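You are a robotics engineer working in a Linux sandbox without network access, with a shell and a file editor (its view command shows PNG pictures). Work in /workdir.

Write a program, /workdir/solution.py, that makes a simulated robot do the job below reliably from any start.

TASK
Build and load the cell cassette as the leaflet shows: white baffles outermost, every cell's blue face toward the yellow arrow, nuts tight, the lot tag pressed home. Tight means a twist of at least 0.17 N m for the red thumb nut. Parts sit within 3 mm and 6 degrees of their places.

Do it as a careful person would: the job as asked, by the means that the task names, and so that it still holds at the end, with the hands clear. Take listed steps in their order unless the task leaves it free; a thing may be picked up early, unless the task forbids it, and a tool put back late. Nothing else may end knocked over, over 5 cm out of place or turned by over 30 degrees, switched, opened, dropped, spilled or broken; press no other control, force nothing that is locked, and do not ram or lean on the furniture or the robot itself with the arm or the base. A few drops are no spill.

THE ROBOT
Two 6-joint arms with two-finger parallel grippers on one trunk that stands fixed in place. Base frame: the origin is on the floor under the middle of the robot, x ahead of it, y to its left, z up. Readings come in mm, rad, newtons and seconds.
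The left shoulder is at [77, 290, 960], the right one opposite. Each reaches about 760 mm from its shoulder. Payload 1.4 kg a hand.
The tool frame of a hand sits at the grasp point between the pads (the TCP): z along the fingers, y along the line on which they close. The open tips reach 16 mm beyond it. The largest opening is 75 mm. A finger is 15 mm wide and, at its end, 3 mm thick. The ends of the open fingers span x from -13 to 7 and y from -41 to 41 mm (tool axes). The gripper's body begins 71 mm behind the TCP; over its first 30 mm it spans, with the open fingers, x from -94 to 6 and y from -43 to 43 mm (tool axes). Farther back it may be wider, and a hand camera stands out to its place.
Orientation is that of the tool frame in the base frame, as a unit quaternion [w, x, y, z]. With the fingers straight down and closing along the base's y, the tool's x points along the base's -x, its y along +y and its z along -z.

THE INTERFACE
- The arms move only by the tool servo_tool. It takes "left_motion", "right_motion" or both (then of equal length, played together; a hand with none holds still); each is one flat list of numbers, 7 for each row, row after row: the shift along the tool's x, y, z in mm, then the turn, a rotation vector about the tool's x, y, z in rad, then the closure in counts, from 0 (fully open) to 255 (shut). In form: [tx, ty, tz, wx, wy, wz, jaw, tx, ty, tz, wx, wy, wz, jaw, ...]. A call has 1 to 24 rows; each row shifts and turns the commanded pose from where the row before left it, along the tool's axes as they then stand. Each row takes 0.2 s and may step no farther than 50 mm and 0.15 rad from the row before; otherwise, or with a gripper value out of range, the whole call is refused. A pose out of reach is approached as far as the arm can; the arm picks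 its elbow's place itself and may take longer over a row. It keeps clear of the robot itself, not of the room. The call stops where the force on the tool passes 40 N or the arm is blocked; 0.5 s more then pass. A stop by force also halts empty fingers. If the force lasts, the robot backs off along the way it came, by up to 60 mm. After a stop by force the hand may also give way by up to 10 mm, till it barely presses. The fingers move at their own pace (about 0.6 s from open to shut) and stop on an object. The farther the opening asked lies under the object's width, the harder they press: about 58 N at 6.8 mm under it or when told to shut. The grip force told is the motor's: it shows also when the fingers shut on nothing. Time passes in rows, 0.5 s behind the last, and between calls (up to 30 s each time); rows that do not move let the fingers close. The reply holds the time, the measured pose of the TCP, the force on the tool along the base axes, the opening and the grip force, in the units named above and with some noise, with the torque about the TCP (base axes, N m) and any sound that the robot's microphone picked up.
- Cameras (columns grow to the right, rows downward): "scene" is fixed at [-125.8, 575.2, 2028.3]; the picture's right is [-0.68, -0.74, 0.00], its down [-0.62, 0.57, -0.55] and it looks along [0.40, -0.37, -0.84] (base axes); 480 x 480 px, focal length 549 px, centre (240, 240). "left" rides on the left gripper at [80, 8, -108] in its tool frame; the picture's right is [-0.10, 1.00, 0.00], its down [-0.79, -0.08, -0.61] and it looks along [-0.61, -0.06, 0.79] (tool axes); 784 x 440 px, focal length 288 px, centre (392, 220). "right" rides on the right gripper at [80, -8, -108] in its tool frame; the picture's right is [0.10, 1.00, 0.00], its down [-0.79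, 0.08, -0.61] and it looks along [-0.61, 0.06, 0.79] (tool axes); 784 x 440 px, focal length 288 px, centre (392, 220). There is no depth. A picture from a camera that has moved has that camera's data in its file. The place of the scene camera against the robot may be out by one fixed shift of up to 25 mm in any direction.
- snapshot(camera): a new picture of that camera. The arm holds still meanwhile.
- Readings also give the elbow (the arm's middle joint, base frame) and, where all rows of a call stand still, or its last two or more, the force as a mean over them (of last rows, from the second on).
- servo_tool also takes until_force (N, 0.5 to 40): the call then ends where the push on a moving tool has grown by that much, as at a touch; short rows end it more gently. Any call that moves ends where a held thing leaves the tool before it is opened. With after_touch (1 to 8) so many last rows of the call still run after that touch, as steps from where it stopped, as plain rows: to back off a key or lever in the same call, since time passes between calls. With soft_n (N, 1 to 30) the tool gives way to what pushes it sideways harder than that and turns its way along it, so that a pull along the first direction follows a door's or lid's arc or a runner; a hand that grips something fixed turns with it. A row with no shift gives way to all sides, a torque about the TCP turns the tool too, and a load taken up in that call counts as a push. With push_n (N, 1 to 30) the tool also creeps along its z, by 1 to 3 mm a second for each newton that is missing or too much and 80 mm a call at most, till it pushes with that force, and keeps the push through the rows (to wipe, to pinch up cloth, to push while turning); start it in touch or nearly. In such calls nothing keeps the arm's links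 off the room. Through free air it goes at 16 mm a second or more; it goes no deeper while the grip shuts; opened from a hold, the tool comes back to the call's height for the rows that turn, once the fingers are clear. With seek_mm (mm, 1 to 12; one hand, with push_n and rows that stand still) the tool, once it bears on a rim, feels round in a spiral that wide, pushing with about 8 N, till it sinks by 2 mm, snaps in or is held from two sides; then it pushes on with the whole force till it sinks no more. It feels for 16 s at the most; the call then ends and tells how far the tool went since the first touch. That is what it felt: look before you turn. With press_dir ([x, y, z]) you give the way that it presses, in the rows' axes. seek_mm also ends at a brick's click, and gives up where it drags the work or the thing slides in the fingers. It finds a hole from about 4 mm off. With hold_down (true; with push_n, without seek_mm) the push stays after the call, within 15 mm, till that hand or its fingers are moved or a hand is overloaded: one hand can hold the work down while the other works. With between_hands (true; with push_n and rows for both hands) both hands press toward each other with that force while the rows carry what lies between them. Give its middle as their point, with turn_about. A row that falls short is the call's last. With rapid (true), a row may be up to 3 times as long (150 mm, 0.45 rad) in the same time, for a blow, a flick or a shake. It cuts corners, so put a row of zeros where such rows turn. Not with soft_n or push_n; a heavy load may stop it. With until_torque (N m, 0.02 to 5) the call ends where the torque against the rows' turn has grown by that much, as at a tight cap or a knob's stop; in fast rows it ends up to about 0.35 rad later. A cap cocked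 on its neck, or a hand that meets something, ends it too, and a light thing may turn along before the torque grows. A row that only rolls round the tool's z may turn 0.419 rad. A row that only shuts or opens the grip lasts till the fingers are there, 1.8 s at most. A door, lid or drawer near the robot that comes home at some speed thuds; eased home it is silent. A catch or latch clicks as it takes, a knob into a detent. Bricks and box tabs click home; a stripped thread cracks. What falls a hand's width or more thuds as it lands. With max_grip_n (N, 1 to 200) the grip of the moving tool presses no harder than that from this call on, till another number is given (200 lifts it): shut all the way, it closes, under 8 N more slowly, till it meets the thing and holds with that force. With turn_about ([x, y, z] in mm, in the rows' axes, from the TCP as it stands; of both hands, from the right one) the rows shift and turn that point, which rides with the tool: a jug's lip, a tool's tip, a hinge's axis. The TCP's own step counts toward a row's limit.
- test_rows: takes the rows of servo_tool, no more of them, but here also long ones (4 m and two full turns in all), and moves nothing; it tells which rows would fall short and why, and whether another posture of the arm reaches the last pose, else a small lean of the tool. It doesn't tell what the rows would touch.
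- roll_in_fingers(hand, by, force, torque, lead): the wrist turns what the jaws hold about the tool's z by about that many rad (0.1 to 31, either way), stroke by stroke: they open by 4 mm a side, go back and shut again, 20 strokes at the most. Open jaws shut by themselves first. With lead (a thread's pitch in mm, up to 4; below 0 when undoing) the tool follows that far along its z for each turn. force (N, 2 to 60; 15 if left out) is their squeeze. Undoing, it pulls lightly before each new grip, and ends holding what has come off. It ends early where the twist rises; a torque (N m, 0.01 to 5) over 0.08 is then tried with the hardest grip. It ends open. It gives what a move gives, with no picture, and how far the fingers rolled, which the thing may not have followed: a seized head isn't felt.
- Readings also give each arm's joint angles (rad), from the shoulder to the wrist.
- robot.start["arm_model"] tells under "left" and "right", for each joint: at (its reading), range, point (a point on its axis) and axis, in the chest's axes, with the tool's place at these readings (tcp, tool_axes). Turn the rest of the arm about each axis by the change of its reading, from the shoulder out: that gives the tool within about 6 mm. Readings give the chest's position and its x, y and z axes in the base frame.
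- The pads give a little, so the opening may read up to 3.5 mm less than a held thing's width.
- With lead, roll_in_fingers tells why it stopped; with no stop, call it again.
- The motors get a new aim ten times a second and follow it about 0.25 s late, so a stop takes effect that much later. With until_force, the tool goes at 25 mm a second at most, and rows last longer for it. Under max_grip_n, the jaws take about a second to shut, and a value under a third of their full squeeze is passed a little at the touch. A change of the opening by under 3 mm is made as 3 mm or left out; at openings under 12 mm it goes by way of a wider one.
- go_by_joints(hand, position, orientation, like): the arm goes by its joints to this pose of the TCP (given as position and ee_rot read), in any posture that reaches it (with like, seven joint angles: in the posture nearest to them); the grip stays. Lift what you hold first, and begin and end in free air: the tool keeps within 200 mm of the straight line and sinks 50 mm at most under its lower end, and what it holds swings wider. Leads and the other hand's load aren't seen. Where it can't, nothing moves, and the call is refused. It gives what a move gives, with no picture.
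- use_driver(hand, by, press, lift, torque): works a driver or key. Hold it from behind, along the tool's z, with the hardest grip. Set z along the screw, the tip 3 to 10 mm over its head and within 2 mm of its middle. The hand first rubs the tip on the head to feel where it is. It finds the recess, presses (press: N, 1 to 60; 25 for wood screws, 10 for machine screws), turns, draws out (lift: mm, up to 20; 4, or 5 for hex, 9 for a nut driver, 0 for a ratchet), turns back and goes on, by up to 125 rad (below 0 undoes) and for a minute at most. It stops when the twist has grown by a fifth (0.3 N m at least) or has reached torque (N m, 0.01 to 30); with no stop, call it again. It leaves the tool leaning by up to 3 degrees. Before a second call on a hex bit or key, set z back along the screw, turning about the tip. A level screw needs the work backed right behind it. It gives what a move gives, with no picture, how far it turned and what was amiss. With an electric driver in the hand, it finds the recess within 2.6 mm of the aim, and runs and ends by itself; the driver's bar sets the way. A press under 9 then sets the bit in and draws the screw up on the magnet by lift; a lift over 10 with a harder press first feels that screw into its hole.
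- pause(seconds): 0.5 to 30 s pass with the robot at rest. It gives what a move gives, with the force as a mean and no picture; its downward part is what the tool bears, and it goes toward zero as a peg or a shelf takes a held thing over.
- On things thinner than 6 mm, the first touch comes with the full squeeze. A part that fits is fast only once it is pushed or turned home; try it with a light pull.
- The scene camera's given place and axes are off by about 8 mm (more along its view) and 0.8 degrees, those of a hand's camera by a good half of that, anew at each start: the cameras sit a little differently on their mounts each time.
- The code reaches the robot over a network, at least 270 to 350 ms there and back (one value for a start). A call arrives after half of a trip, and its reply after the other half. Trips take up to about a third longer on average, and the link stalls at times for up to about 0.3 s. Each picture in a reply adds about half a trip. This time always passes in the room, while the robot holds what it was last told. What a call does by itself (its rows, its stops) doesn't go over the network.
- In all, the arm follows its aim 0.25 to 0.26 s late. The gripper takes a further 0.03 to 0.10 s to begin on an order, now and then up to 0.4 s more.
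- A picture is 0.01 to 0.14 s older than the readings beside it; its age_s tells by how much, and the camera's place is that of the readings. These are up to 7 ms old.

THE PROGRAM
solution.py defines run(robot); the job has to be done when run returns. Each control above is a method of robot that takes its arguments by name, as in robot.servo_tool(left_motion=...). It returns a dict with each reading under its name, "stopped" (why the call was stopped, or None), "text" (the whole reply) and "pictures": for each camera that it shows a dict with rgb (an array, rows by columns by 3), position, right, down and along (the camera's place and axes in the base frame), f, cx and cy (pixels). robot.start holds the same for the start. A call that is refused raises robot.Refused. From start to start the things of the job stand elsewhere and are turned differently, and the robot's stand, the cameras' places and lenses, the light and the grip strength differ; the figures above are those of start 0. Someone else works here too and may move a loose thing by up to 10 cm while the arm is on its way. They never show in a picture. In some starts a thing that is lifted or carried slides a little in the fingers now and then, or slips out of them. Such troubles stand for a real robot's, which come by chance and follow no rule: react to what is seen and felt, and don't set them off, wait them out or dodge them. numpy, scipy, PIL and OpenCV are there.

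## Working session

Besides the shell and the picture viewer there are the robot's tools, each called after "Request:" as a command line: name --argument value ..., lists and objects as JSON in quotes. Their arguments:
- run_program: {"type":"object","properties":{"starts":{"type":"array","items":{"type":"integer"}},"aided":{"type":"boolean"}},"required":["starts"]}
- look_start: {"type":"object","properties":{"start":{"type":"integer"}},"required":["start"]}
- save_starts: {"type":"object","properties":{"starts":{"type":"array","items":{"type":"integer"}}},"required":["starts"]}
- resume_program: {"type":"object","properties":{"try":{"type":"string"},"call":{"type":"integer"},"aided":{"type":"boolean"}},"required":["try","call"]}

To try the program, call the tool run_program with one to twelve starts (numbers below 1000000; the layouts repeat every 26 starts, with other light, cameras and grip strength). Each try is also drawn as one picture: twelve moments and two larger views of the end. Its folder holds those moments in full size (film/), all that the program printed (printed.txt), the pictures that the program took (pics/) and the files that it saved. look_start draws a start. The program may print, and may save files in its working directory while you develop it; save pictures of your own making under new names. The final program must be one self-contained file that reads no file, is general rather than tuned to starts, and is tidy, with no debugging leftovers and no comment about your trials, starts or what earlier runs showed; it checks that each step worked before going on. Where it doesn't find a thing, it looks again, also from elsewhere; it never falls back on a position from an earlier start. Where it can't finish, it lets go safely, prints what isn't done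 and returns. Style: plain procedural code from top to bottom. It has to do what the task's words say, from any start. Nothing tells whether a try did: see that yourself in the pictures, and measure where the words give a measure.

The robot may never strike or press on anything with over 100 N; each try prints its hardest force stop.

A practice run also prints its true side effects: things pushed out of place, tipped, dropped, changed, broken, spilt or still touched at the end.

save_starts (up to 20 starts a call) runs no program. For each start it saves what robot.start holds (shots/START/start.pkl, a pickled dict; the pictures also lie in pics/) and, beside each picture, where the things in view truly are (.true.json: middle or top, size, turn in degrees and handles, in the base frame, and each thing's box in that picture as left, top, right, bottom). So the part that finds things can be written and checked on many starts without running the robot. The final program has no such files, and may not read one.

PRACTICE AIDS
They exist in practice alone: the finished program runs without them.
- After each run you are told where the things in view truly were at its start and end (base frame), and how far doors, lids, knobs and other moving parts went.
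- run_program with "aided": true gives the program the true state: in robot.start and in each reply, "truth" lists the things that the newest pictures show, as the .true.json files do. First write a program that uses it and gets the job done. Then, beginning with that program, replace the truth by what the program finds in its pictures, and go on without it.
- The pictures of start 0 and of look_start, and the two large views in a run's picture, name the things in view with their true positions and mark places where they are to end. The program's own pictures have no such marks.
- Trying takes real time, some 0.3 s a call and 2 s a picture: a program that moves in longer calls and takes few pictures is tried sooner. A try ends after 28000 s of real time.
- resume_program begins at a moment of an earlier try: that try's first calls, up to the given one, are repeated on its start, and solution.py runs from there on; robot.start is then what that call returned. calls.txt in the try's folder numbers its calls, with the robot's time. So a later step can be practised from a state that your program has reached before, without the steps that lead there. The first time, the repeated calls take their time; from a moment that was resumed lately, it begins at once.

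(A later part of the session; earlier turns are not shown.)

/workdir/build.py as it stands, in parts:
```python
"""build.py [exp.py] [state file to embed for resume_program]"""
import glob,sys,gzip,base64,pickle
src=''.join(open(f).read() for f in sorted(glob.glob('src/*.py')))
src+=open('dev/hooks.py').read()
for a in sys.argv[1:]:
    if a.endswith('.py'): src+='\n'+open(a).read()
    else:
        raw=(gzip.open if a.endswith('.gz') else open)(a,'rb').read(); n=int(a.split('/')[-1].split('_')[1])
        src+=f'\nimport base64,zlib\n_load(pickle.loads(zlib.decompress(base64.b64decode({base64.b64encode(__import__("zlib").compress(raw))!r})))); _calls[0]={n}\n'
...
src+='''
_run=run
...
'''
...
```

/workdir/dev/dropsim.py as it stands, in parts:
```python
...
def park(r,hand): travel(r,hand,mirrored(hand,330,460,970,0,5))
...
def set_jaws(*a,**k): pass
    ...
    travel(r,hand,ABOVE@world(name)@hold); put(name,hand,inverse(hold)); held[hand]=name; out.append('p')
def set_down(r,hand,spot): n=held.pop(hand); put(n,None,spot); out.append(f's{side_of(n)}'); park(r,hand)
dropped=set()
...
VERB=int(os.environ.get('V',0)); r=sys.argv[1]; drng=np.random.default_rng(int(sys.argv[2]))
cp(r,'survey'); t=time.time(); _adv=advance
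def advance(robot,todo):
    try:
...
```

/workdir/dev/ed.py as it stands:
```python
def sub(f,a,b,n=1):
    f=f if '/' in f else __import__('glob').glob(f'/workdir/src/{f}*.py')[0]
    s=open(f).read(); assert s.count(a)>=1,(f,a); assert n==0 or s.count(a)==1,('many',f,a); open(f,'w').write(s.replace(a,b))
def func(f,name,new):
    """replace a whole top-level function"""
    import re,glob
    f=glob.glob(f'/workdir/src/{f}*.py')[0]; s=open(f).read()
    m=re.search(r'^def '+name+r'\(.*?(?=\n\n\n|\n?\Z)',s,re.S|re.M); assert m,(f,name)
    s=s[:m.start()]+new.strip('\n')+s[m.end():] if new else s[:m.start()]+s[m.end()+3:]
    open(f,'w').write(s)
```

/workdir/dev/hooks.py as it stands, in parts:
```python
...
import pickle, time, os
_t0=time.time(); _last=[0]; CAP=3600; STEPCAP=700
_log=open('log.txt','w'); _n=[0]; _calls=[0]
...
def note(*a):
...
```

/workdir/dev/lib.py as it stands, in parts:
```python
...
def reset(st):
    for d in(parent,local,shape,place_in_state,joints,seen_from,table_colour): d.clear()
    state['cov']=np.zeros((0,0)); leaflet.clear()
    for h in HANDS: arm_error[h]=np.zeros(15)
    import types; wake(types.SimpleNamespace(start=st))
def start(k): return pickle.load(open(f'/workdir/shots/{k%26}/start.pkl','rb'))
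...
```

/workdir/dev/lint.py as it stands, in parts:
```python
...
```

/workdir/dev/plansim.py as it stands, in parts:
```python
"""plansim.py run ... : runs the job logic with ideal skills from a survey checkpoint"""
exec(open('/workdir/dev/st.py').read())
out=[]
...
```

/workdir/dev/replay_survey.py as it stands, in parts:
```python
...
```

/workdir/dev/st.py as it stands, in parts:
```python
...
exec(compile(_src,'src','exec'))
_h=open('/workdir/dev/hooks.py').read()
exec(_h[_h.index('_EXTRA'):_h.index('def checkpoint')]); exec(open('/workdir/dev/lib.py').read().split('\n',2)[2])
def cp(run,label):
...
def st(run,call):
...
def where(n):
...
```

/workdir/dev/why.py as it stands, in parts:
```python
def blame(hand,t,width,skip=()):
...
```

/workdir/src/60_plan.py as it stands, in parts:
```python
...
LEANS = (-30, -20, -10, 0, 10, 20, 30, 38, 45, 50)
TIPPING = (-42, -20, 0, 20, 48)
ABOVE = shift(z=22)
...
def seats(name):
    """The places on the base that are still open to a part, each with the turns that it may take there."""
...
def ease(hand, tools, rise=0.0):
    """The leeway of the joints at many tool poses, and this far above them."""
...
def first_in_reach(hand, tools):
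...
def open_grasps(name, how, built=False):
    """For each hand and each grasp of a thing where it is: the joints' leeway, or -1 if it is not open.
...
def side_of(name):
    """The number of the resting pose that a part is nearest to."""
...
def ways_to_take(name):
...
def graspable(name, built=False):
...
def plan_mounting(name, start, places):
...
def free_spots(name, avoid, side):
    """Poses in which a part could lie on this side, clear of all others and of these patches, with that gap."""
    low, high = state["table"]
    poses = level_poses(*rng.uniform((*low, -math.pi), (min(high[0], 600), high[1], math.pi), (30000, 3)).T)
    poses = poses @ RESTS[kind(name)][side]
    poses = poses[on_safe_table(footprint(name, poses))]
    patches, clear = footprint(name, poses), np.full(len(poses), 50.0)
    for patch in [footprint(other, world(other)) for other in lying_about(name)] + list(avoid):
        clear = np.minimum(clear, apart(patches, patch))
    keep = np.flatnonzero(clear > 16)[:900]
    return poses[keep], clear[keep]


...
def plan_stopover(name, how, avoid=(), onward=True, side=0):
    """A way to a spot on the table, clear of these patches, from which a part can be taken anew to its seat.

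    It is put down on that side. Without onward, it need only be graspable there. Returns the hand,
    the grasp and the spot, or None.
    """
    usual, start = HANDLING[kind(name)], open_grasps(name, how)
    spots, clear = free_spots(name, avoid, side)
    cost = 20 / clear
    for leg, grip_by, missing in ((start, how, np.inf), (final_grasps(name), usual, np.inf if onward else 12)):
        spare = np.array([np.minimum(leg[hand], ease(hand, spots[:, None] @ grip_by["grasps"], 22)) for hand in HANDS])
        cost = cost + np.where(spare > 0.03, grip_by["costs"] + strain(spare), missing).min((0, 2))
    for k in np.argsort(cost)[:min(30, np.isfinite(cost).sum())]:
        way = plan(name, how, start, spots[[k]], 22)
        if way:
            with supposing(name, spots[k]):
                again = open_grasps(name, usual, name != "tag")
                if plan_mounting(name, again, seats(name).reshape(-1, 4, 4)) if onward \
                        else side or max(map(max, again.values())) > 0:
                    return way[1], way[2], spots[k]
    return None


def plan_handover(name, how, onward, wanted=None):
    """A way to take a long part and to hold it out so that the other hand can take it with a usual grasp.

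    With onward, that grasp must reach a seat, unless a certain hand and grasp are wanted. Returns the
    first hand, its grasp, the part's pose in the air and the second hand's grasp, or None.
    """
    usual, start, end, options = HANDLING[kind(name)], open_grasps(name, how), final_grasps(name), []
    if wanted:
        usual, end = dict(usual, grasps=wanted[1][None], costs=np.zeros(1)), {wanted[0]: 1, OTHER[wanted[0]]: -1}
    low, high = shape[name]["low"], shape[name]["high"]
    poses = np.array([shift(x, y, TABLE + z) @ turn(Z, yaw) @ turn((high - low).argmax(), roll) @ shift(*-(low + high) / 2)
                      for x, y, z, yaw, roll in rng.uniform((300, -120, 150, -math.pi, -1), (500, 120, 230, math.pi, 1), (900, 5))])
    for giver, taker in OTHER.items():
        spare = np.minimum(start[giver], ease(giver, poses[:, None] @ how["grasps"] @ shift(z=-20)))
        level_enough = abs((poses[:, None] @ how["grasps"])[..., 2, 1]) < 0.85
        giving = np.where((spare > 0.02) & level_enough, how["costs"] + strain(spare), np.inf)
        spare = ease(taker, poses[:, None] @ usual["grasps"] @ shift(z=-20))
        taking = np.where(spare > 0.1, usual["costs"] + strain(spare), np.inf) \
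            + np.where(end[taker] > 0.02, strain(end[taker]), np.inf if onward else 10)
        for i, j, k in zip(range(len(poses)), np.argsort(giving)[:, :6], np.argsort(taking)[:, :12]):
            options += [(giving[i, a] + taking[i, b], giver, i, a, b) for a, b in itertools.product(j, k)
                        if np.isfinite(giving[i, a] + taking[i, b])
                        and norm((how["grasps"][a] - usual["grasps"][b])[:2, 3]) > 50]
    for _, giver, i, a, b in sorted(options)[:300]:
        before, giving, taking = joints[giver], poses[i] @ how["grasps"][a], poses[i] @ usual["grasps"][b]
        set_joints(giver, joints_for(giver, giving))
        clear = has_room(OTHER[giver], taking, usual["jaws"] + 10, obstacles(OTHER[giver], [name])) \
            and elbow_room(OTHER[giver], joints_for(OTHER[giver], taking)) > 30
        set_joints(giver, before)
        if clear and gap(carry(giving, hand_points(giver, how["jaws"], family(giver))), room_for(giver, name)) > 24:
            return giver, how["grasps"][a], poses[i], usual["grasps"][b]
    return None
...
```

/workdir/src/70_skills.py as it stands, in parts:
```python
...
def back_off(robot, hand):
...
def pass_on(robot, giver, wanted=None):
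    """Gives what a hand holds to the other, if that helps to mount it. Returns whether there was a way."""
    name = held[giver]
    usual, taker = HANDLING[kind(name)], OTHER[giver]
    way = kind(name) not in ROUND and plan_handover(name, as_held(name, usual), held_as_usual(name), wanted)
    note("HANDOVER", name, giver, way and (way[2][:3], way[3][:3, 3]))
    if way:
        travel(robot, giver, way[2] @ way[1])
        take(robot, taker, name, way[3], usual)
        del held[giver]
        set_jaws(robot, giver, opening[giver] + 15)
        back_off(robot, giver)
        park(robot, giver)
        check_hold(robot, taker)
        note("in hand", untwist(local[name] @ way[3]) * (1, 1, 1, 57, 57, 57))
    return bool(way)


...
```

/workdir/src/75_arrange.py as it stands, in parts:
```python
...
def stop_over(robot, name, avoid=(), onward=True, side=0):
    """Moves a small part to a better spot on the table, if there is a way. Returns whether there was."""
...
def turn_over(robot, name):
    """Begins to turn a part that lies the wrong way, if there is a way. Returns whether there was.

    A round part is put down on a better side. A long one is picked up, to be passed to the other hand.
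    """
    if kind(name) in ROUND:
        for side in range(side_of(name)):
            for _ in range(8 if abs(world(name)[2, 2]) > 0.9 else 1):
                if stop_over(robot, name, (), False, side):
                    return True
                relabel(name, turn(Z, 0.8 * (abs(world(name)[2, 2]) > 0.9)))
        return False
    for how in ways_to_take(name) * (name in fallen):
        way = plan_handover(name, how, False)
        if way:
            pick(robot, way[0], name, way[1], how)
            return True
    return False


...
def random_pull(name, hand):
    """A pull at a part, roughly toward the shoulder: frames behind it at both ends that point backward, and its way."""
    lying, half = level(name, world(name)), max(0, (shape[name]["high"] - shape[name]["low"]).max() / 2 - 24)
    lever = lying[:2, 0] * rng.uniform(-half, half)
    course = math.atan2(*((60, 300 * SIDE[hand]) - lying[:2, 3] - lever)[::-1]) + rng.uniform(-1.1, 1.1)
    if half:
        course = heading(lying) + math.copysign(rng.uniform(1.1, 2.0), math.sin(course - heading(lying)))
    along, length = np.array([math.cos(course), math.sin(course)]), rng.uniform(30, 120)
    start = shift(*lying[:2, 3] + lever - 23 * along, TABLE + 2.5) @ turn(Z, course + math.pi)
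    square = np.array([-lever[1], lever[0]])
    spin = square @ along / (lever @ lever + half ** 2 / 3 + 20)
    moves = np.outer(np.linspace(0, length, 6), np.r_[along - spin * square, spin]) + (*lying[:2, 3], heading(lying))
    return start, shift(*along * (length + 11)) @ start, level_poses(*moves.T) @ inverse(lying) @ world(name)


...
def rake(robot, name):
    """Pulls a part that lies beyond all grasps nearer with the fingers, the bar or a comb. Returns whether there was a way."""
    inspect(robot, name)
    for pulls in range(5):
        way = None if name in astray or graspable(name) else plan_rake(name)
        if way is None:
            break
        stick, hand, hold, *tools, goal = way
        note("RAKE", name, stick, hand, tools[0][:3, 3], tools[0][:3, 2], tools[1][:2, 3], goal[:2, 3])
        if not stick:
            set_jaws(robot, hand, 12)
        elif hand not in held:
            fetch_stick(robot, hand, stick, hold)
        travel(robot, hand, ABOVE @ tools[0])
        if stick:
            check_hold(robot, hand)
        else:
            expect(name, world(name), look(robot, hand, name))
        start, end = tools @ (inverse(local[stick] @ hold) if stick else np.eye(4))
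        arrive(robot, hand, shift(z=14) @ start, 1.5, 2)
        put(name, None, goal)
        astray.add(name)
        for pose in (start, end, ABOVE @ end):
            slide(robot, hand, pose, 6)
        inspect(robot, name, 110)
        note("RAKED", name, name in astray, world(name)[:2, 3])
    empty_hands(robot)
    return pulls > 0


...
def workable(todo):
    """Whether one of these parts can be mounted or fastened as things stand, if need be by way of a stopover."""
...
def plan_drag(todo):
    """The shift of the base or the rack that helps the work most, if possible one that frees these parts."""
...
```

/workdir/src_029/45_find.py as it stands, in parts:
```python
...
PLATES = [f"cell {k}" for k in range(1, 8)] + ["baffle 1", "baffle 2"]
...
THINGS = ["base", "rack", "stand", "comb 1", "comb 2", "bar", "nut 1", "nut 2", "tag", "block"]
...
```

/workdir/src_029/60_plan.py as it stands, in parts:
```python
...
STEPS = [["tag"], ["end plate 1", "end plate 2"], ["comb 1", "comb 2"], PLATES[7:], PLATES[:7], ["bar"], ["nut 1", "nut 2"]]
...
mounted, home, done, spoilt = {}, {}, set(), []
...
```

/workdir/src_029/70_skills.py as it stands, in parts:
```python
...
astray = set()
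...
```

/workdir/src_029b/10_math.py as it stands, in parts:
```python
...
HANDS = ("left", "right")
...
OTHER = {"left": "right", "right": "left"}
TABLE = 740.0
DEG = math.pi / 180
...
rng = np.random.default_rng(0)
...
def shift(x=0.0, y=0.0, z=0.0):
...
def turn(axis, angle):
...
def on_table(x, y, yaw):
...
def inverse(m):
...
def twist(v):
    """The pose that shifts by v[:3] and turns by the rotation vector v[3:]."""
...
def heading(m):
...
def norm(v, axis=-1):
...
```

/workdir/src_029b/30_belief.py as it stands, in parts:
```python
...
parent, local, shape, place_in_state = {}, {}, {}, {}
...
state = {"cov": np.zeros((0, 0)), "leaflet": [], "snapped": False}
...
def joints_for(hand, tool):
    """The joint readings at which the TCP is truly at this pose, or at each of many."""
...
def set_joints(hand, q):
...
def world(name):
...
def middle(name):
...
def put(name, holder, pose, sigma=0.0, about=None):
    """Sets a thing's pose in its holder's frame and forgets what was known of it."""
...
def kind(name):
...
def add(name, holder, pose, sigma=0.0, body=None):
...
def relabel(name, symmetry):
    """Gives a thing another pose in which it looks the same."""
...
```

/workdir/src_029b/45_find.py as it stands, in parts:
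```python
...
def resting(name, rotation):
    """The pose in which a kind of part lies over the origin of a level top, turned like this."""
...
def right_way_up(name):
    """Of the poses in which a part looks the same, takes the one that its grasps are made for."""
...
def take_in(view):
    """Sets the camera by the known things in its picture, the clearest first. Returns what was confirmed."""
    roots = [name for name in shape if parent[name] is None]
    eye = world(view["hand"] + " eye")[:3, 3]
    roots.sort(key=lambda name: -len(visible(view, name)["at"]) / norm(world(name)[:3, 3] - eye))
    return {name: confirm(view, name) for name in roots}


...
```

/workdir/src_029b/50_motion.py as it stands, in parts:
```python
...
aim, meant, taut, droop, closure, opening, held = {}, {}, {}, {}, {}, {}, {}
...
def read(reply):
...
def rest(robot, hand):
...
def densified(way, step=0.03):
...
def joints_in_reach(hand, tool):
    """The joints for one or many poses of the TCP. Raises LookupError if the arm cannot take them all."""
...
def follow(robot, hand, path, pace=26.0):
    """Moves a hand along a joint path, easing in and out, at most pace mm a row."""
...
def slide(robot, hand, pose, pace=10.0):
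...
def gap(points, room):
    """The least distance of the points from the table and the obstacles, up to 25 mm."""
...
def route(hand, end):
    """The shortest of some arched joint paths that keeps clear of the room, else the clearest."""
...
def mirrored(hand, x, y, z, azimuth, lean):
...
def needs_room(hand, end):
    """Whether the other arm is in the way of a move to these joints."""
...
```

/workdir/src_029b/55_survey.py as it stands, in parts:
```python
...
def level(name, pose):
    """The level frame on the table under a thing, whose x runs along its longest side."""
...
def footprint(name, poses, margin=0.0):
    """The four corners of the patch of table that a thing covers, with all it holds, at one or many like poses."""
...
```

```bash
cd /workdir && export OMP_NUM_THREADS=1 OPENBLAS_NUM_THREADS=1 && cat > /tmp/e.py <<'E'
exec(open('/workdir/dev/ed.py').read())
sub('60','TIPPING = (-42, -20, 0, 20, 48)','TIPPING = (-33, -15, 0, 20, 35, 48)')
sub('60','''    """Poses in which a part could lie on this side, clear of all others and of these patches, with that gap."""
''','''    """Poses in which a part could lie on this side, clear of all others and of these patches, with that gap.

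    A round part that is being turned over may tip the last bit by itself.
    """
''')
sub('60','''    poses = poses @ RESTS[kind(name)][side]
''','''    short = 14 * DEG * (kind(name) in ROUND and side < side_of(name))
    poses = poses @ resting(kind(name), turn(Y, short) @ RESTS[kind(name)][side])
''')
sub('60','''                again = open_grasps(name, usual, name != "tag")
                if plan_mounting(name, again, seats(name).reshape(-1, 4, 4)) if onward \\
                        else side or max(map(max, again.values())) > 0:
''','''                if plan_mounting(name, open_grasps(name, usual, name != "tag"), seats(name).reshape(-1, 4, 4)) if onward \\
                        else graspable(name, name != "tag"):
''')
sub('75','''        for side in range(side_of(name)):
            for _ in range(8 if abs(world(name)[2, 2]) > 0.9 else 1):
                if stop_over(robot, name, (), False, side):
                    return True
                relabel(name, turn(Z, 0.8 * (abs(world(name)[2, 2]) > 0.9)))
''','''        now, upside_down = side_of(name), world(name)[2, 2] < -0.9
        for side in range(now - 1 if upside_down else 0, now + (now > 0)):
            for _ in range(12 if upside_down else 1):
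                if stop_over(robot, name, (), False, side):
                    return True
                relabel(name, turn(Z, math.pi / 6 * upside_down))
''')
sub('/workdir/dev/dropsim.py',"put(n,None,spot); out","put(n,None,spot); put(n,None,level(n,spot)@turn(Z,heading(inverse(level(n,spot))@spot@inverse(RESTS[kind(n)][side_of(n)])))@RESTS[kind(n)][side_of(n)]); out")
sub('/workdir/dev/dropsim.py',"cp(r,'survey');","cp(r,'survey'); _pd=plan_drag\ndef plan_drag(todo):\n    if todo[0] in fallen and not any(workable([n]) for n in todo): out.append('(drag?)'); return None if os.environ.get('ND') else _pd(todo)\n    return _pd(todo)\n")
sub('/workdir/dev/dropsim.py',"\n t=time.time(); _adv","\nt=time.time(); _adv")
E
python /tmp/e.py; export ND=1; (timeout 200 python dev/dropsim.py 029_start1 0 > /tmp/a.txt 2>&1 & timeout 200 python dev/dropsim.py 029_start20 1 > /tmp/b.txt 2>&1; wait); cut -c1-250 /tmp/a.txt; echo; cut -c1-250 /tmp/b.txt
```

```text
p s0 [1] 
 tag side 1 (512, 375, -65): [1] p s0 [4]  [4]  [5] 
 end plate 1 side 1 (607, 136, 44): [8] (drag?) FAIL no way to mount end plate 1 
 end plate 2 side 0 (482, 220, -4): [32]  [33]  [33] 
 comb 2 side 3 (589, 246, -145): [36] (drag?) FAIL no way to mount comb 2 
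 comb 1 side 3 (456, 202, -165): [44] (drag?) FAIL no way to mount comb 1 
 baffle 1 side 2 (644, -249, -119): [53] p [56] H [57]  [57]  [57] 
 baffle 2 side 2 (577, -120, -118): [57] p [60] H [61]  [61]  [61] 
 cell 2 side 2 (588, -118, -88): [66] (drag?) FAIL no way to mount cell 2 [90]  [90] 
 cell 1 side 1 (323, -261, -59): [93] p [95] H [96]  [96]  [96]  [98]  [98]  [99]  [99]  [100]  [100]  [100]  [100] 
 bar side 0 (300, -36, -86): [103]  [103]  [103] 
 nut 2 side 2 (369, -209, -113): [105] p s0 [112]  [112]  [114] 
 nut 1 side 3 (362, -178, 86): [114] p s2 [124] p s0 [130]  [130]  [131] 029_start1 OK 131 s: 

p s0 [1] 
 tag side 0 (430, 209, -69): [1] p s0 [2]  [2]  [2] p s0 
 end plate 2 side 1 (739, 179, -134): [9] (drag?) FAIL no way to mount end plate 2 
 end plate 1 side 0 (603, 53, -110): [20]  [20]  [20] 
 comb 1 side 0 (482, 191, -9): [22]  [22]  [22] 
 comb 2 side 3 (608, 221, 113): [23] (drag?) FAIL no way to mount comb 2 
 baffle 1 side 1 (619, -323, 106): [33] RAKE baffle 1 (619, -323, 106)->(586,  [42] p [45] H [46]  [46]  [46] 
 baffle 2 side 1 (646, -306, -95): [46] (drag?) FAIL no way to mount baffle 2 [68]  [68]  [70]  [70]  [72]  [72]  [74]  [74]  [75]  [75] 
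 cell 2 side 2 (724, -210, 22): [75] p [77] H [78]  [78]  [78] 
 cell 1 side 2 (267, -168, -111): [79] p [81] H [82]  [82]  [82] 
 bar side 1 (333, 107, -135): [85] p [95] H [97]  [97]  [97] 
 nut 1 side 2 (364, -77, 176): [99] p s1 [125]  [125]  [126] 
 nut 2 side 0 (592, -109, 0): [126] 029_start20 OK 140 s: (drag?) FAIL no way to mount nut 2
```

```bash
cd /workdir && export OMP_NUM_THREADS=1 OPENBLAS_NUM_THREADS=1 && cat > /tmp/e.py <<'E'
exec(open('/workdir/dev/ed.py').read())
sub('60','''    poses = np.array([shift(x, y, TABLE + z) @ turn(Z, yaw) @ turn((high - low).argmax(), roll) @ shift(*-(low + high) / 2)
                      for x, y, z, yaw, roll in rng.uniform((300, -120, 150, -math.pi, -1), (500, 120, 230, math.pi, 1), (900, 5))])
''','''    poses = np.array([shift(x, y, TABLE + z) @ turn(Z, yaw) @ twist((0, 0, 0, *rng.normal(0, tilt, 2), 0)) @ shift(*-(low + high) / 2)
                      for x, y, z, yaw, tilt in rng.uniform((300, -120, 160, -math.pi, 0.3), (520, 120, 240, math.pi, 1.2), (2000, 5))])
''')
sub('75','''    lying, half = level(name, world(name)), max(0, (shape[name]["high"] - shape[name]["low"]).max() / 2 - 24)
''','''    lying, sides = level(name, world(name)), norm(np.diff(footprint(name, world(name))[:3], axis=0))
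    half = max(0, sides[0] / 2 - 24)
''')
sub('75','lever - 23 * along, TABLE','lever - (sides[1] / 2 + 13) * along, TABLE')
sub('75','''(inverse(local[stick] @ hold) if stick else np.eye(4))''','''(inverse(local[stick] @ hold) if stick else shift(2, 0, 2))''')
E
python /tmp/e.py; cat > /tmp/t4.py <<'E'
exec(open('/workdir/dev/st.py').read()); exec(open('/workdir/dev/why.py').read())
cp('029_start1','survey'); print({n:where(n) for n in THINGS})
for h in HANDS: set_joints(h,joints_for(h,mirrored(h,330,460,970,0,5)))
for name,side,at in (('end plate 1',1,(607,136,44)),('end plate 1',1,(450,520,0)),('end plate 1',2,(450,520,1)),('comb 1',3,(450,520,0)),('comb 1',1,(450,520,0)),('cell 1',1,(450,520,0)),('bar',1,(450,520,0))):
    old=parent[name],local[name]
    put(name,None,on_table(at[0],at[1],at[2]*DEG)@turn(Z,-heading(level(name,RESTS[kind(name)][side])))@RESTS[kind(name)][side]); fallen.add(name); right_way_up(name)
    for how in ways_to_take(name)[1:]:
        g=open_grasps(name,how); T=world(name)@how['grasps']; e=ease('left',T,22)
        t=time.time(); w=plan_handover(name,how,False)
        print(name,side,(g['left']>0).sum(),(e>0).sum(),max(blame('left',t,how['jaws']) for t in T[e>0][::4]),w and (w[0],(w[2]@w[1])[:3,2],(w[2]@w[3])[:3,2],w[1][:3,3].round(),w[3][:3,3].round()),round(time.time()-t,1))
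    put(name,*old)
E
python /tmp/t4.py
```

```text
{'base': (460, -41, -88), 'rack': (484, -293, 7), 'stand': (492, 293, 4), 'comb 1': (435, 149, 3), 'comb 2': (469, 203, -4), 'bar': (308, -42, 87), 'nut 1': (320, -205, 110), 'nut 2': (338, -353, -59), 'tag': (568, 399, 98), 'block': (342, 270, 90)}
end plate 1 1 3 41 (-1.8, 'heel b', 'leaflet') ('left', array([ 0.01, -0.39, -0.92]), array([-0.1 ,  0.95, -0.31]), array([-13., -49.,  33.]), array([-0.,  1., 63.])) 2.7
end plate 1 1 54 54 (0.7, 'finger a', 'table') ('left', array([ 0.11, -0.72, -0.69]), array([ 0.24,  0.69, -0.68]), array([-11.,  15.,  33.]), array([ -0., -46.,  63.])) 2.8
end plate 1 2 53 54 (0.7, 'finger a', 'table') ('left', array([ 0.86, -0.19, -0.46]), array([-0.16,  0.84, -0.52]), array([ 13., -18.,  33.]), array([-0., 31., 63.])) 2.4
comb 1 3 57 61 (1.2, 'finger a', 'table') ('left', array([-0.35, -0.84, -0.42]), array([ 0.19,  0.95, -0.23]), array([-14.,   0.,  -5.]), array([52.,  0., 18.])) 2.6
comb 1 1 55 61 (1.2, 'finger a', 'table') ('left', array([-0.41, -0.77, -0.49]), array([ 0.6 ,  0.17, -0.78]), array([-34.,  10.,   7.]), array([33., -0., 18.])) 2.6
cell 1 1 54 54 (0.7, 'finger a', 'table') ('left', array([ 0.95, -0.16, -0.26]), array([-0.02,  0.82, -0.58]), array([-16.,  -0.,  32.]), array([ -0., -48.,  65.])) 2.0
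bar 1 52 61 (5.2, 'finger a', 'bar') ('left', array([ 0.3 , -0.71, -0.64]), array([ 0.32,  0.71, -0.63]), array([11., 11.,  5.]), array([-41.,   0.,  18.])) 2.2
```

```bash
cd /workdir && export OMP_NUM_THREADS=1 OPENBLAS_NUM_THREADS=1 && cat > /tmp/e.py <<'E'
exec(open('/workdir/dev/ed.py').read())
sub('60','''            options += [(giving[i, a] + taking[i, b], giver, i, a, b) for a, b in itertools.product(j, k)
                        if np.isfinite(giving[i, a] + taking[i, b])
                        and norm((how["grasps"][a] - usual["grasps"][b])[:2, 3]) > 50]
''','''            options += [(giving[i, a] + taking[i, b] + crowding[a, b], giver, i, a, b) for a, b in itertools.product(j, k)
                        if np.isfinite(giving[i, a] + taking[i, b] + crowding[a, b])]
''')
sub('60','''    for giver, taker in OTHER.items():
''','''    between_hands = how["grasps"][:, None] - usual["grasps"]
    crowding = np.where(norm(between_hands[..., :3, 3]) > 50, (300 / (norm(between_hands @ (-40, 0, -150, 1)) + 1)) ** 2, np.inf)
    for giver, taker in OTHER.items():
''')
E
python /tmp/e.py; python /tmp/t4.py | cut -c1-170; cat > dev/mkdrop.py <<'E'
"""mkdrop.py starts... -> exp/drop.py : practice-only test of the recovery, by letting go of parts on purpose in these starts"""
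import pickle,sys
P=[list(pickle.load(open(f'/workdir/shots/{k}/start.pkl','rb'))['left_position']) for k in sys.argv[1:]]
open('/workdir/exp/drop.py','w').write(f'_P={[[float(x) for x in p] for p in P]}\n'+'''
_wake=wake; _travel=travel; _adv=advance; _fasten=fasten; _insert=insert
_inj={'on':False,'arm':False,'had':set(),'t':{}}; _dr=np.random.default_rng()
def wake(robot):
    global CAP
    _wake(robot)
    if min(norm(np.array(p)-robot.start['left_position']) for p in _P)<1.5:
        _inj['on']=True; CAP=3000; del STEPS[4][4:]; note('INJECTING')
def insert(robot,hand,name,seat):
    key=name if name in PLATES else kind(name)
    if _inj['on'] and key not in _inj['had']: _inj['had'].add(key); _inj['arm']=True
    return _insert(robot,hand,name,seat)
def travel(robot,hand,pose):
    if _inj['arm'] and hand in held:
        _inj['arm']=False; end=joints_in_reach(hand,pose)
        if needs_room(hand,end): park(robot,OTHER[hand])
        way=densified(np.array([meant[hand],*route(hand,end)]))
        follow(robot,hand,way[:max(2,int(len(way)*_dr.uniform(.05,.7)))]); note('DROPPING',held[hand],middle(held[hand]))
        _inj['t'][held[hand]]=state['reply']['time_s']
        set_jaws(robot,hand,opening[hand]+8); set_jaws(robot,hand,0); rest(robot,hand); raise LookupError('let go')
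    _travel(robot,hand,pose)
def fasten(robot,name): return (_inj['on'] and kind(name)=='nut') or _fasten(robot,name)
def advance(robot,todo):
    n=([n for n in todo if n in fallen] or todo)[0]
    try:
        if _inj['on'] and state['reply']['time_s']-_inj['t'].get(n,1e9)>420 and not held and n not in mounted: raise RuntimeError('slow')
        _adv(robot,todo)
    except RuntimeError as e:
        if not _inj['on']: raise
        note('SKIP',n,e); mounted[n]=shift(999); done.add(n); fallen.discard(n); astray.discard(n)
''')
E
python dev/mkdrop.py 1 3 20 23 && python build.py exp/drop.py && python dev/lint.py | grep -v 'unused local'; cat dev/mock.py | head -30
```

```text
{'base': (460, -41, -88), 'rack': (484, -293, 7), 'stand': (492, 293, 4), 'comb 1': (435, 149, 3), 'comb 2': (469, 203, -4), 'bar': (308, -42, 87), 'nut 1': (320, -205, 1
end plate 1 1 3 41 (-1.8, 'heel b', 'leaflet') ('left', array([ 0.77, -0.6 , -0.24]), array([ 0.44,  0.66, -0.6 ]), array([-13., -49.,  33.]), array([-0., -1., 63.])) 2.3
end plate 1 1 54 54 (0.7, 'finger a', 'table') ('left', array([ 0.11, -0.72, -0.69]), array([ 0.24,  0.69, -0.68]), array([-11.,  -0.,  33.]), array([ -0., -46.,  63.])) 
end plate 1 2 53 54 (0.7, 'finger a', 'table') ('left', array([-0.31, -0.82, -0.48]), array([ 0.9 , -0.1 , -0.42]), array([11., 15., 33.]), array([ -0., -31.,  63.])) 2.4
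comb 1 3 57 61 (1.2, 'finger a', 'table') ('left', array([-0.06, -0.93, -0.37]), array([ 0.4 ,  0.9 , -0.18]), array([-38.,   0.,  -5.]), array([11., -0., 18.])) 2.8
comb 1 1 55 61 (1.2, 'finger a', 'table') ('left', array([-0.28, -0.82, -0.51]), array([ 0.56,  0.29, -0.78]), array([11.,  9.,  7.]), array([-55.,  -0.,  18.])) 2.8
cell 1 1 54 54 (0.7, 'finger a', 'table') ('left', array([-0.01, -0.78, -0.62]), array([ 0.12,  0.61, -0.78]), array([-16.,  -0.,  32.]), array([ -0., -46.,  65.])) 2.0
bar 1 52 61 (5.2, 'finger a', 'bar') ('left', array([ 0.3 , -0.71, -0.64]), array([ 0.32,  0.71, -0.63]), array([11., 11.,  5.]), array([-41.,   0.,  18.])) 2.7
unused top: ['_', '_load', 'axis', 'os']
import sys,os,pickle,glob
os.makedirs('/tmp/mock',exist_ok=True); os.chdir('/tmp/mock')
exec(compile(open('/workdir/solution.py').read(),'solution.py','exec'))
st=pickle.load(open('/workdir/shots/0/start.pkl','rb')); S=pickle.load(open('/workdir/runs/012_start0/log.pkl','rb'))
class M:
    start=st; Refused=KeyError; n=0
    P={h:read_pose(st,h) for h in HANDS}; w={h:75. for h in HANDS}
    def rep(s):
        o={'stopped':None,'text':'','time_s':0}
        for h in HANDS:
            q=Rotation.from_matrix(s.P[h][:3,:3]).as_quat(); o[h+'_position']=s.P[h][:3,3]; o[h+'_ee_rot']=q[[3,0,1,2]]; o[h+'_grip_width']=s.w[h]
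        return o
    def servo_tool(s,**k):
        for h in HANDS:
            R=np.array(k.get(h+'_motion',[])).reshape(-1,7); assert len(R)<=24
            for r in R: assert norm(r[:3])<=50 and norm(r[3:6])<=.15,r; s.P[h]=s.P[h]@twist(r[:6]); s.w[h]=75*(1-r[6]/255)
        return s.rep()
    def pause(s,**k): return s.rep()
    def snapshot(s,camera):
        s.n+=1; return {'text':'','pictures':{camera:S[(2,3,1,0)[s.n%4-1]+4*(camera=='right')]}}
run(M())
```

```bash
cd /workdir && export OMP_NUM_THREADS=1 OPENBLAS_NUM_THREADS=1 && cat > /tmp/e.py <<'E'
exec(open('/workdir/dev/ed.py').read())
sub('70','''        back_off(robot, giver)
        park(robot, giver)''','''        slide(robot, giver, first_in_reach(giver, [world(giver) @ shift(z=-back) for back in (50, 35, 22)]))
        park(robot, giver)''')
sub('45','roots = [name for name in shape if parent[name] is None]','roots = [name for name in shape if parent[name] is None and name not in astray]')
sub('/workdir/dev/hooks.py','CAP=3600','CAP=3200')
E
python /tmp/e.py; python build.py exp/drop.py && timeout 100 python dev/mock.py 2>&1 | tail -3; tail -5 /tmp/mock/log.txt | cut -c1-200; timeout 100 python dev/replay_survey.py 0 028_start8 2>&1 | tail -3 | cut -c1-400
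```

```text
341 0   fit bar 4 0.82 718.94
341 0   fit comb 1 0 0.84 307.76
341 0   fit comb 1 1 0.84 309.08
341 0   fit comb 1 4 0.84 307.64
341 0   tooth comb 1 [np.int64(1), np.int64(16), np.int64(13)]
                                               ~~~~~^^^^
  File "<string>", line 14, in reset
NameError: name 'leaflet' is not defined
```

```bash
cd /workdir && export OMP_NUM_THREADS=1 OPENBLAS_NUM_THREADS=1 && grep -c Traceback /tmp/mock/log.txt; grep -E 'CHECK|TROUBLE' /tmp/mock/log.txt | head -5; sed -i "s/; leaflet.clear()/; state['leaflet']=[]; astray.clear(); fallen.clear()/" dev/lib.py; (timeout 100 python dev/replay_survey.py 0 028_start8 028_start21 2>&1 | cut -c1-330 & timeout 100 python dev/replay_survey.py 0 029_start14 028_start22 2>&1 | cut -c1-330; wait) | grep -v '^blue'
```

```text
0
62 0 CHECKPOINT survey wall 36 cpu 37
95 0 TROUBLE 'left_ft_force'
96 0 CHECKPOINT tag wall 42 cpu 43
129 0 TROUBLE 'left_ft_force'
130 0 CHECKPOINT tag wall 50 cpu 51
  fit base 0 0.9 2472.72
  fit comb 2 0 0.87 924.58
  tooth comb 2 [np.int64(1), np.int64(26), np.int64(25)]
  fit comb 1 0 0.96 623.5
  tooth comb 1 [np.int64(2), np.int64(13), np.int64(17)]
  fit bar 0 0.93 609.09
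  fit rack 0 0.89 1619.07
  fit block 0 0.94 185.44
  fit stand 0 0.93 590.06
  fit nut 2 0 0.89 109.81
  fit nut 1 0 0.97 105.25
  fit base 0 0.9 2637.32
  fit comb 1 0 0.85 799.43
  tooth comb 1 [np.int64(0), np.int64(14), np.int64(15)]
  fit comb 2 0 0.92 883.87
  tooth comb 2 [np.int64(0), np.int64(15), np.int64(15)]
  fit rack 0 0.83 1099.03
  fit rack 1 0.83 1106.93
  fit rack 4 0.83 1106.94
  fit stand 0 0.95 1277.1
  fit block 0 0.95 240.74
  fit bar 0 0.9 273.83
  fit tag 0 0.96 37.18
  fit nut 1 0 0.86 74.07
  fit nut 2 0 0.89 48.44
  fit comb 2 0 0.88 521.3
  tooth comb 2 [np.int64(1), np.int64(13), np.int64(16)]
  fit rack 0 0.91 3350.96
  fit bar 0 0.97 598.1
  fit base 0 0.83 612.84
  fit base 1 0.83 618.02
  fit base 4 0.83 618.02
  fit comb 1 0 0.84 452.16
  fit comb 1 1 0.84 453.14
  fit comb 1 4 0.83 453.13
  tooth comb 1 [np.int64(1), np.int64(22), np.int64(24)]
  fit stand 0 0.87 867.36
  fit block 0 0.92 160.7
  fit nut 2 0 0.97 96.37
  fit nut 1 0 0.96 94.58
  fit base 0 0.85 3410.98
  fit base 1 0.85 3414.3
  fit comb 2 0 0.91 895.38
  tooth comb 2 [np.int64(0), np.int64(14), np.int64(13)]
  fit rack 0 0.92 3091.11
  fit stand 0 0.92 1602.65
  fit nut 1 0 0.95 161.11
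  fit tag 0 0.58 60.23
  fit tag 1 0.6 60.58
  fit tag 4 0.69 60.81
  fit comb 1 0 0.42 104.5
  fit comb 1 1 0.46 94.08
  fit comb 1 4 0.43 97.62
  fit nut 2 0 0.97 82.52
  fit block 0 0.98 119.21
  fit bar 0 0.96 35.75
  fit base 0 0.85 2368.26
  fit base 1 0.86 2366.45
  fit comb 2 0 0.92 644.62
  tooth comb 2 [np.int64(2), np.int64(23), np.int64(26)]
  fit bar 0 0.93 614.03
  fit rack 0 0.92 1101.51
  fit stand 0 0.9 1216.96
  fit block 0 0.93 201.42
  fit nut 2 0 0.95 92.16
  fit nut 1 0 0.97 86.9
  fit tag 0 0.57 55.57
  fit tag 1 0.57 55.76
  fit tag 4 0.62 55.97
  fit base 0 0.82 2620.76
  fit base 1 0.82 2617.95
  fit base 4 0.83 2614.87
  fit rack 0 0.93 2403.72
  fit bar 0 0.94 576.08
  fit comb 2 0 0.84 461.86
  fit comb 2 1 0.84 461.4
  fit comb 2 4 0.84 461.31
  tooth comb 2 [np.int64(0), np.int64(12), np.int64(14)]
  fit stand 0 0.82 792.39
  fit stand 1 0.82 792.79
  fit stand 4 0.83 792.87
  fit nut 1 0 0.96 104.46
  fit nut 2 0 0.95 114.79
  fit tag 0 0.55 53.39
  fit tag 1 0.53 53.68
  fit tag 4 0.61 53.99
  fit base 0 0.96 2265.73
  fit comb 1 0 0.94 644.73
  tooth comb 1 [np.int64(0), np.int64(14), np.int64(8)]
  fit stand 0 0.97 2179.13
  fit comb 2 0 0.95 181.16
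  tooth comb 2 [np.int64(0), np.int64(4), np.int64(4)]
  fit base 0 0.95 1977.98
  fit comb 1 0 0.91 756.29
  tooth comb 1 [np.int64(0), np.int64(15), np.int64(8)]
  fit stand 0 0.96 2829.59
True
14 {'base': (610, -41, 2), 'rack': (545, -366, 18), 'stand': (564, 235, 0), 'comb 1': (569, 382, 9), 'comb 2': (489, 128, 15), 'bar': (409, -71, -92), 'nut 1': (495, -230, 111), 'nut 2': (466, -182, -25), 'tag': (755, 135, 152), 'block': (439, 221, 0)} base err [1. 2.] [array([-1.1, -0.7,  1.2, -2.5,  0.3, -1.4,  0.6,  0. , -0.3
  fit base 0 0.89 2913.9
  fit comb 1 0 0.82 626.83
  fit comb 1 1 0.82 626.83
  fit comb 1 4 0.83 626.84
  tooth comb 1 [np.int64(1), np.int64(13), np.int64(16)]
  fit comb 2 0 0.94 453.48
  tooth comb 2 [np.int64(1), np.int64(13), np.int64(16)]
  fit bar 0 0.94 745.62
  fit rack 0 0.94 2765.48
  fit tag 0 0.93 111.68
  fit block 0 0.97 169.32
  fit nut 1 0 0.84 147.02
  fit nut 1 1 0.84 147.02
  fit nut 1 4 0.85 147.02
  fit nut 2 0 0.91 81.09
  fit stand 0 0.9 232.98
  fit base 0 0.83 3081.71
  fit base 1 0.83 3081.39
  fit base 4 0.83 3079.91
  fit comb 2 0 0.83 983.44
  fit comb 2 1 0.84 984.3
  fit comb 2 4 0.84 984.34
  tooth comb 2 [np.int64(0), np.int64(23), np.int64(23)]
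  fit comb 1 0 0.85 1008.63
  tooth comb 1 [np.int64(0), np.int64(24), np.int64(24)]
  fit stand 0 0.89 870.77
  fit block 0 0.93 295.04
  fit rack 0 0.94 1506.33
  fit bar 0 0.9 425.9
  fit tag 0 0.93 150.75
  fit nut 2 0 0.79 86.64
  fit nut 2 1 0.8 86.63
  fit nut 2 4 0.82 86.63
  fit base 0 0.88 1821.36
  fit comb 1 0 0.92 519.2
  tooth comb 1 [np.int64(0), np.int64(23), np.int64(24)]
  fit comb 2 0 0.95 542.44
  tooth comb 2 [np.int64(1), np.int64(24), np.int64(25)]
  fit bar 0 0.96 600.46
  fit rack 0 0.95 2624.87
  fit tag 0 0.91 94.69
  fit stand 0 0.93 825.38
  fit block 0 0.93 174.49
  fit nut 1 0 0.95 114.49
  fit base 0 0.92 4239.46
  fit comb 1 0 0.92 629.28
  tooth comb 1 [np.int64(1), np.int64(14), np.int64(15)]
  fit comb 2 0 0.95 427.69
  tooth comb 2 [np.int64(0), np.int64(15), np.int64(15)]
  fit stand 0 0.93 1166.21
  fit nut 2 0 0.92 97.55
  fit rack 0 0.96 2630.84
  fit base 0 0.91 3070.13
  fit rack 0 0.94 2393.61
  fit comb 1 0 0.92 507.49
  tooth comb 1 [np.int64(0), np.int64(14), np.int64(14)]
  fit bar 0 0.93 492.1
  fit comb 2 0 0.92 316.83
  tooth comb 2 [np.int64(1), np.int64(15), np.int64(15)]
  fit stand 0 0.92 779.19
  fit nut 1 0 0.97 129.13
  fit tag 0 0.91 92.08
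  fit nut 2 0 0.96 78.33
  fit base 0 0.87 2347.64
  fit rack 0 0.94 3147.07
  fit comb 1 0 0.91 318.47
  tooth comb 1 [np.int64(0), np.int64(14), np.int64(15)]
  fit comb 2 0 0.92 183.21
  tooth comb 2 [np.int64(1), np.int64(9), np.int64(16)]
  fit nut 1 0 0.98 189.33
  fit stand 0 0.89 640.91
  fit nut 2 0 0.83 39.54
  fit nut 2 1 0.83 38.36
  fit nut 2 4 0.83 38.36
  fit base 0 0.92 4356.37
  fit comb 2 0 0.9 1113.86
  tooth comb 2 [np.int64(2), np.int64(25), np.int64(22)]
  fit comb 1 0 0.94 880.86
  tooth comb 1 [np.int64(1), np.int64(14), np.int64(16)]
  fit bar 0 0.94 1366.04
  fit tag 0 0.89 242.97
  fit block 0 0.96 540.25
  fit stand 0 0.89 1616.73
  fit rack 0 0.94 2435.9
  fit nut 2 0 0.82 128.1
  fit nut 2 1 0.83 128.13
  fit nut 2 4 0.82 129.42
  fit base 0 0.9 4233.85
  fit comb 1 0 0.94 620.85
  tooth comb 1 [np.int64(0), np.int64(25), np.int64(19)]
  fit tag 0 0.91 223.76
  fit comb 2 0 0.89 315.71
  tooth comb 2 [np.int64(0), np.int64(25), np.int64(22)]
  fit bar 0 0.99 422.01
  fit block 0 0.93 263.95
True
22 {'base': (496, 39, -89), 'rack': (532, -189, 8), 'stand': (631, 379, 177), 'comb 1': (520, 256, 0), 'comb 2': (519, 295, -2), 'bar': (345, 88, -97), 'nut 1': (345, -114, -159), 'nut 2': (611, -35, -2), 'tag': (389, 192, 85), 'block': (388, 368, -179)} base err [ 0. -1.] [array([-0.9, -0.2,  0.9,  3.4,  0.4, -0.4,  0.2, -1.3, 
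  fit base 0 0.92 3262.98
  fit comb 2 0 0.94 504.98
  tooth comb 2 [np.int64(1), np.int64(16), np.int64(13)]
  fit comb 1 0 0.92 548.06
  tooth comb 1 [np.int64(0), np.int64(19), np.int64(25)]
  fit bar 0 0.93 765.03
  fit stand 0 0.88 780.5
  fit block 0 0.96 206.71
  fit rack 0 0.87 1218.36
  fit tag 0 0.91 121.41
  fit nut 1 0 0.9 81.71
  fit nut 2 0 0.83 139.3
  fit nut 2 1 0.83 139.28
  fit nut 2 4 0.83 139.29
  fit base 0 0.9 3020.7
  fit comb 2 0 0.92 805.07
  tooth comb 2 [np.int64(0), np.int64(23), np.int64(24)]
  fit comb 1 0 0.89 537.4
  tooth comb 1 [np.int64(1), np.int64(23), np.int64(25)]
  fit stand 0 0.91 1172.76
  fit block 0 0.91 298.9
  fit tag 0 0.9 205.07
  fit bar 0 0.88 325.25
  fit nut 1 0 0.93 83.97
  fit rack 0 0.88 91.53
  fit base 0 0.89 2169.64
  fit comb 2 0 0.81 687.68
  fit comb 2 1 0.81 687.49
  fit comb 2 4 0.81 687.43
  tooth comb 2 [np.int64(0), np.int64(23), np.int64(24)]
  fit rack 0 0.9 3745.82
  fit bar 0 0.93 638.03
  fit stand 0 0.89 1044.37
  fit block 0 0.95 178.32
  fit tag 0 0.91 89.9
  fit nut 2 0 0.95 126.6
  fit nut 1 0 0.87 73.55
  fit comb 1 0 0.92 13.89
  fit base 0 0.91 3368.91
  fit comb 1 0 0.95 627.99
  tooth comb 1 [np.int64(2), np.int64(24), np.int64(23)]
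  fit comb 2 0 0.88 712.43
  tooth comb 2 [np.int64(1), np.int64(15), np.int64(14)]
  fit nut 1 0 0.94 99.11
  fit stand 0 0.91 626.42
  fit rack 0 0.96 1244.03
  fit base 0 0.88 3019.88
  fit comb 2 0 0.87 784.45
  tooth comb 2 [np.int64(1), np.int64(15), np.int64(14)]
  fit comb 1 0 0.94 487.72
  tooth comb 1 [np.int64(1), np.int64(23), np.int64(22)]
  fit rack 0 0.94 2321.72
  fit bar 0 0.91 526.42
  fit nut 2 0 0.98 132.49
  fit nut 1 0 0.96 73.35
  fit stand 0 0.9 538.95
  fit base 0 0.86 2515.92
  fit comb 1 0 0.9 417.96
  tooth comb 1 [np.int64(3), np.int64(22), np.int64(19)]
  fit comb 2 0 0.81 420.18
  fit comb 2 1 0.82 418.36
  fit comb 2 4 0.83 420.55
  tooth comb 2 [np.int64(0), np.int64(15), np.int64(14)]
  fit rack 0 0.93 3744.66
  fit nut 1 0 0.89 82.4
  fit stand 0 0.88 385.64
  fit nut 2 0 0.97 117.08
  fit base 0 0.89 3289.87
  fit comb 2 0 0.83 854.44
  fit comb 2 1 0.83 854.92
  fit comb 2 4 0.83 854.92
  tooth comb 2 [np.int64(3), np.int64(18), np.int64(15)]
  fit bar 0 0.97 1194.53
  fit tag 0 0.9 172.68
  fit block 0 0.95 388.8
  fit stand 0 0.92 1884.46
  fit rack 0 0.9 1288.35
  fit nut 1 0 0.88 107.81
  fit nut 2 0 0.9 122.78
  fit base 0 0.9 4833.65
  fit bar 0 0.99 574.21
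  fit rack 0 0.89 879.18
  fit nut 2 0 0.94 106.23
  fit nut 1 0 0.96 173.7
True
8 {'base': (485, 29, 89), 'rack': (431, -259, 16), 'stand': (574, 407, 161), 'comb 1': (655, 94, -99), 'comb 2': (527, 273, -177), 'bar': (333, 74, -96), 'nut 1': (633, -132, -162), 'nut 2': (334, -116, 165), 'tag': (324, 184, -93), 'block': (391, 369, 89)} base err [-2. -2.] [array([ 2. ,  0.3, -0.1, -0.4, -1.9,  2.4,  0.6,  0.
  fit base 0 0.87 2958.44
  fit comb 1 0 0.92 625.17
  tooth comb 1 [np.int64(0), np.int64(14), np.int64(15)]
  fit comb 2 0 0.82 470.54
  fit comb 2 1 0.82 470.53
  fit comb 2 4 0.82 470.52
  tooth comb 2 [np.int64(0), np.int64(14), np.int64(15)]
  fit bar 0 0.93 686.27
  fit stand 0 0.85 854.34
  fit stand 1 0.85 854.34
  fit stand 4 0.84 854.3
  fit rack 0 0.89 2448.43
  fit block 0 0.95 202.57
  fit tag 0 0.76 112.69
  fit tag 1 0.78 112.68
  fit tag 4 0.78 110.99
  fit nut 1 0 0.94 78.13
  fit nut 2 0 0.91 73.53
  fit base 0 0.82 3211.7
  fit base 1 0.82 3210.32
  fit base 4 0.82 3207.33
  fit comb 1 0 0.83 1211.66
  fit comb 1 1 0.83 1211.72
  fit comb 1 4 0.83 1211.71
  tooth comb 1 [np.int64(1), np.int64(15), np.int64(25)]
  fit comb 2 0 0.8 885.63
  fit comb 2 1 0.79 885.7
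  fit comb 2 4 0.78 885.59
  tooth comb 2 [np.int64(0), np.int64(23), np.int64(24)]
  fit stand 0 0.91 1184.29
  fit rack 0 0.87 1526.45
  fit block 0 0.92 299.95
  fit bar 0 0.89 426.46
  fit tag 0 0.86 195.2
  fit nut 1 0 0.91 82.34
  fit nut 2 0 0.89 72.39
  fit base 0 0.86 2210.28
  fit comb 1 0 0.96 628.36
  tooth comb 1 [np.int64(0), np.int64(23), np.int64(25)]
  fit bar 0 0.94 643.96
  fit comb 2 0 0.93 474.32
  tooth comb 2 [np.int64(1), np.int64(23), np.int64(16)]
  fit rack 0 0.85 3157.26
  fit rack 1 0.85 3158.67
  fit rack 4 0.85 3158.78
  fit stand 0 0.91 972.12
  fit block 0 0.93 179.13
  fit tag 0 0.94 87.32
  fit base 0 0.9 4025.85
  fit comb 2 0 0.94 733.06
  tooth comb 2 [np.int64(0), np.int64(14), np.int64(14)]
  fit comb 1 0 0.92 379.31
  tooth comb 1 [np.int64(0), np.int64(15), np.int64(15)]
  fit rack 0 0.86 3119.17
  fit stand 0 0.92 653.97
  fit nut 1 0 0.97 95.3
  fit nut 2 0 0.95 83.93
  fit base 0 0.9 3288.87
  fit comb 2 0 0.9 572.33
  tooth comb 2 [np.int64(1), np.int64(15), np.int64(26)]
  fit bar 0 0.91 557.83
  fit rack 0 0.84 1215.87
  fit rack 1 0.84 1213.52
  fit rack 4 0.84 1213.53
  fit comb 1 0 0.93 293.78
  tooth comb 1 [np.int64(0), np.int64(14), np.int64(15)]
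  fit stand 0 0.91 366.21
  fit nut 1 0 0.91 78.55
  fit nut 2 0 0.94 70.71
  fit base 0 0.89 2457.86
  fit rack 0 0.86 3319.59
  fit comb 2 0 0.86 341.38
  tooth comb 2 [np.int64(0), np.int64(14), np.int64(15)]
  fit nut 1 0 0.87 86.09
  fit stand 0 0.88 246.36
  fit comb 1 0 0.78 88.55
  fit comb 1 1 0.78 88.46
  fit comb 1 4 0.79 90.6
  tooth comb 1 [np.int64(1), np.int64(13), np.int64(16)]
  fit nut 2 0 0.95 13.25
  fit base 0 0.9 2999.45
  fit comb 1 0 0.92 987.52
  tooth comb 1 [np.int64(1), np.int64(23), np.int64(16)]
  fit bar 0 0.98 1132.52
  fit tag 0 0.91 175.3
  fit stand 0 0.91 1597.77
  fit block 0 0.95 380.34
  fit rack 0 0.85 1938.53
  fit rack 1 0.84 1938.92
  fit rack 4 0.84 1938.55
  fit comb 2 0 0.8 139.18
  fit comb 2 1 0.8 139.14
  fit comb 2 4 0.8 139.14
  tooth comb 2 [np.int64(2), np.int64(12), np.int64(16)]
  fit nut 2 0 0.82 52.01
  fit nut 2 1 0.83 52.07
  fit nut 2 4 0.84 52.11
  fit nut 1 0 0.53 20.61
  fit base 0 0.84 3892.2
  fit base 1 0.84 3884.34
  fit base 4 0.84 3884.37
  fit comb 2 0 0.92 937.98
  tooth comb 2 [np.int64(1), np.int64(13), np.int64(19)]
  fit comb 1 0 0.9 513.13
  tooth comb 1 [np.int64(1), np.int64(15), np.int64(23)]
  fit bar 0 0.97 703.73
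  fit tag 0 0.94 162.16
  fit block 0 0.93 105.67
True
21 {'base': (483, 42, -86), 'rack': (531, -252, -165), 'stand': (562, 396, 17), 'comb 1': (467, 288, -3), 'comb 2': (554, 237, -1), 'bar': (356, 69, -90), 'nut 1': (621, -39, -70), 'nut 2': (683, -109, 85), 'tag': (328, 201, -109), 'block': (388, 370, -180)} base err [-1. -0.] [array([-2.2, -0.3,  1.1, -2.5,  1.9, -2.7,  0.5,  0
```

```bash
cd /workdir; rm -rf src_029b; cp -r src src_030; python build.py exp/drop.py
```

```text
(no output)
```

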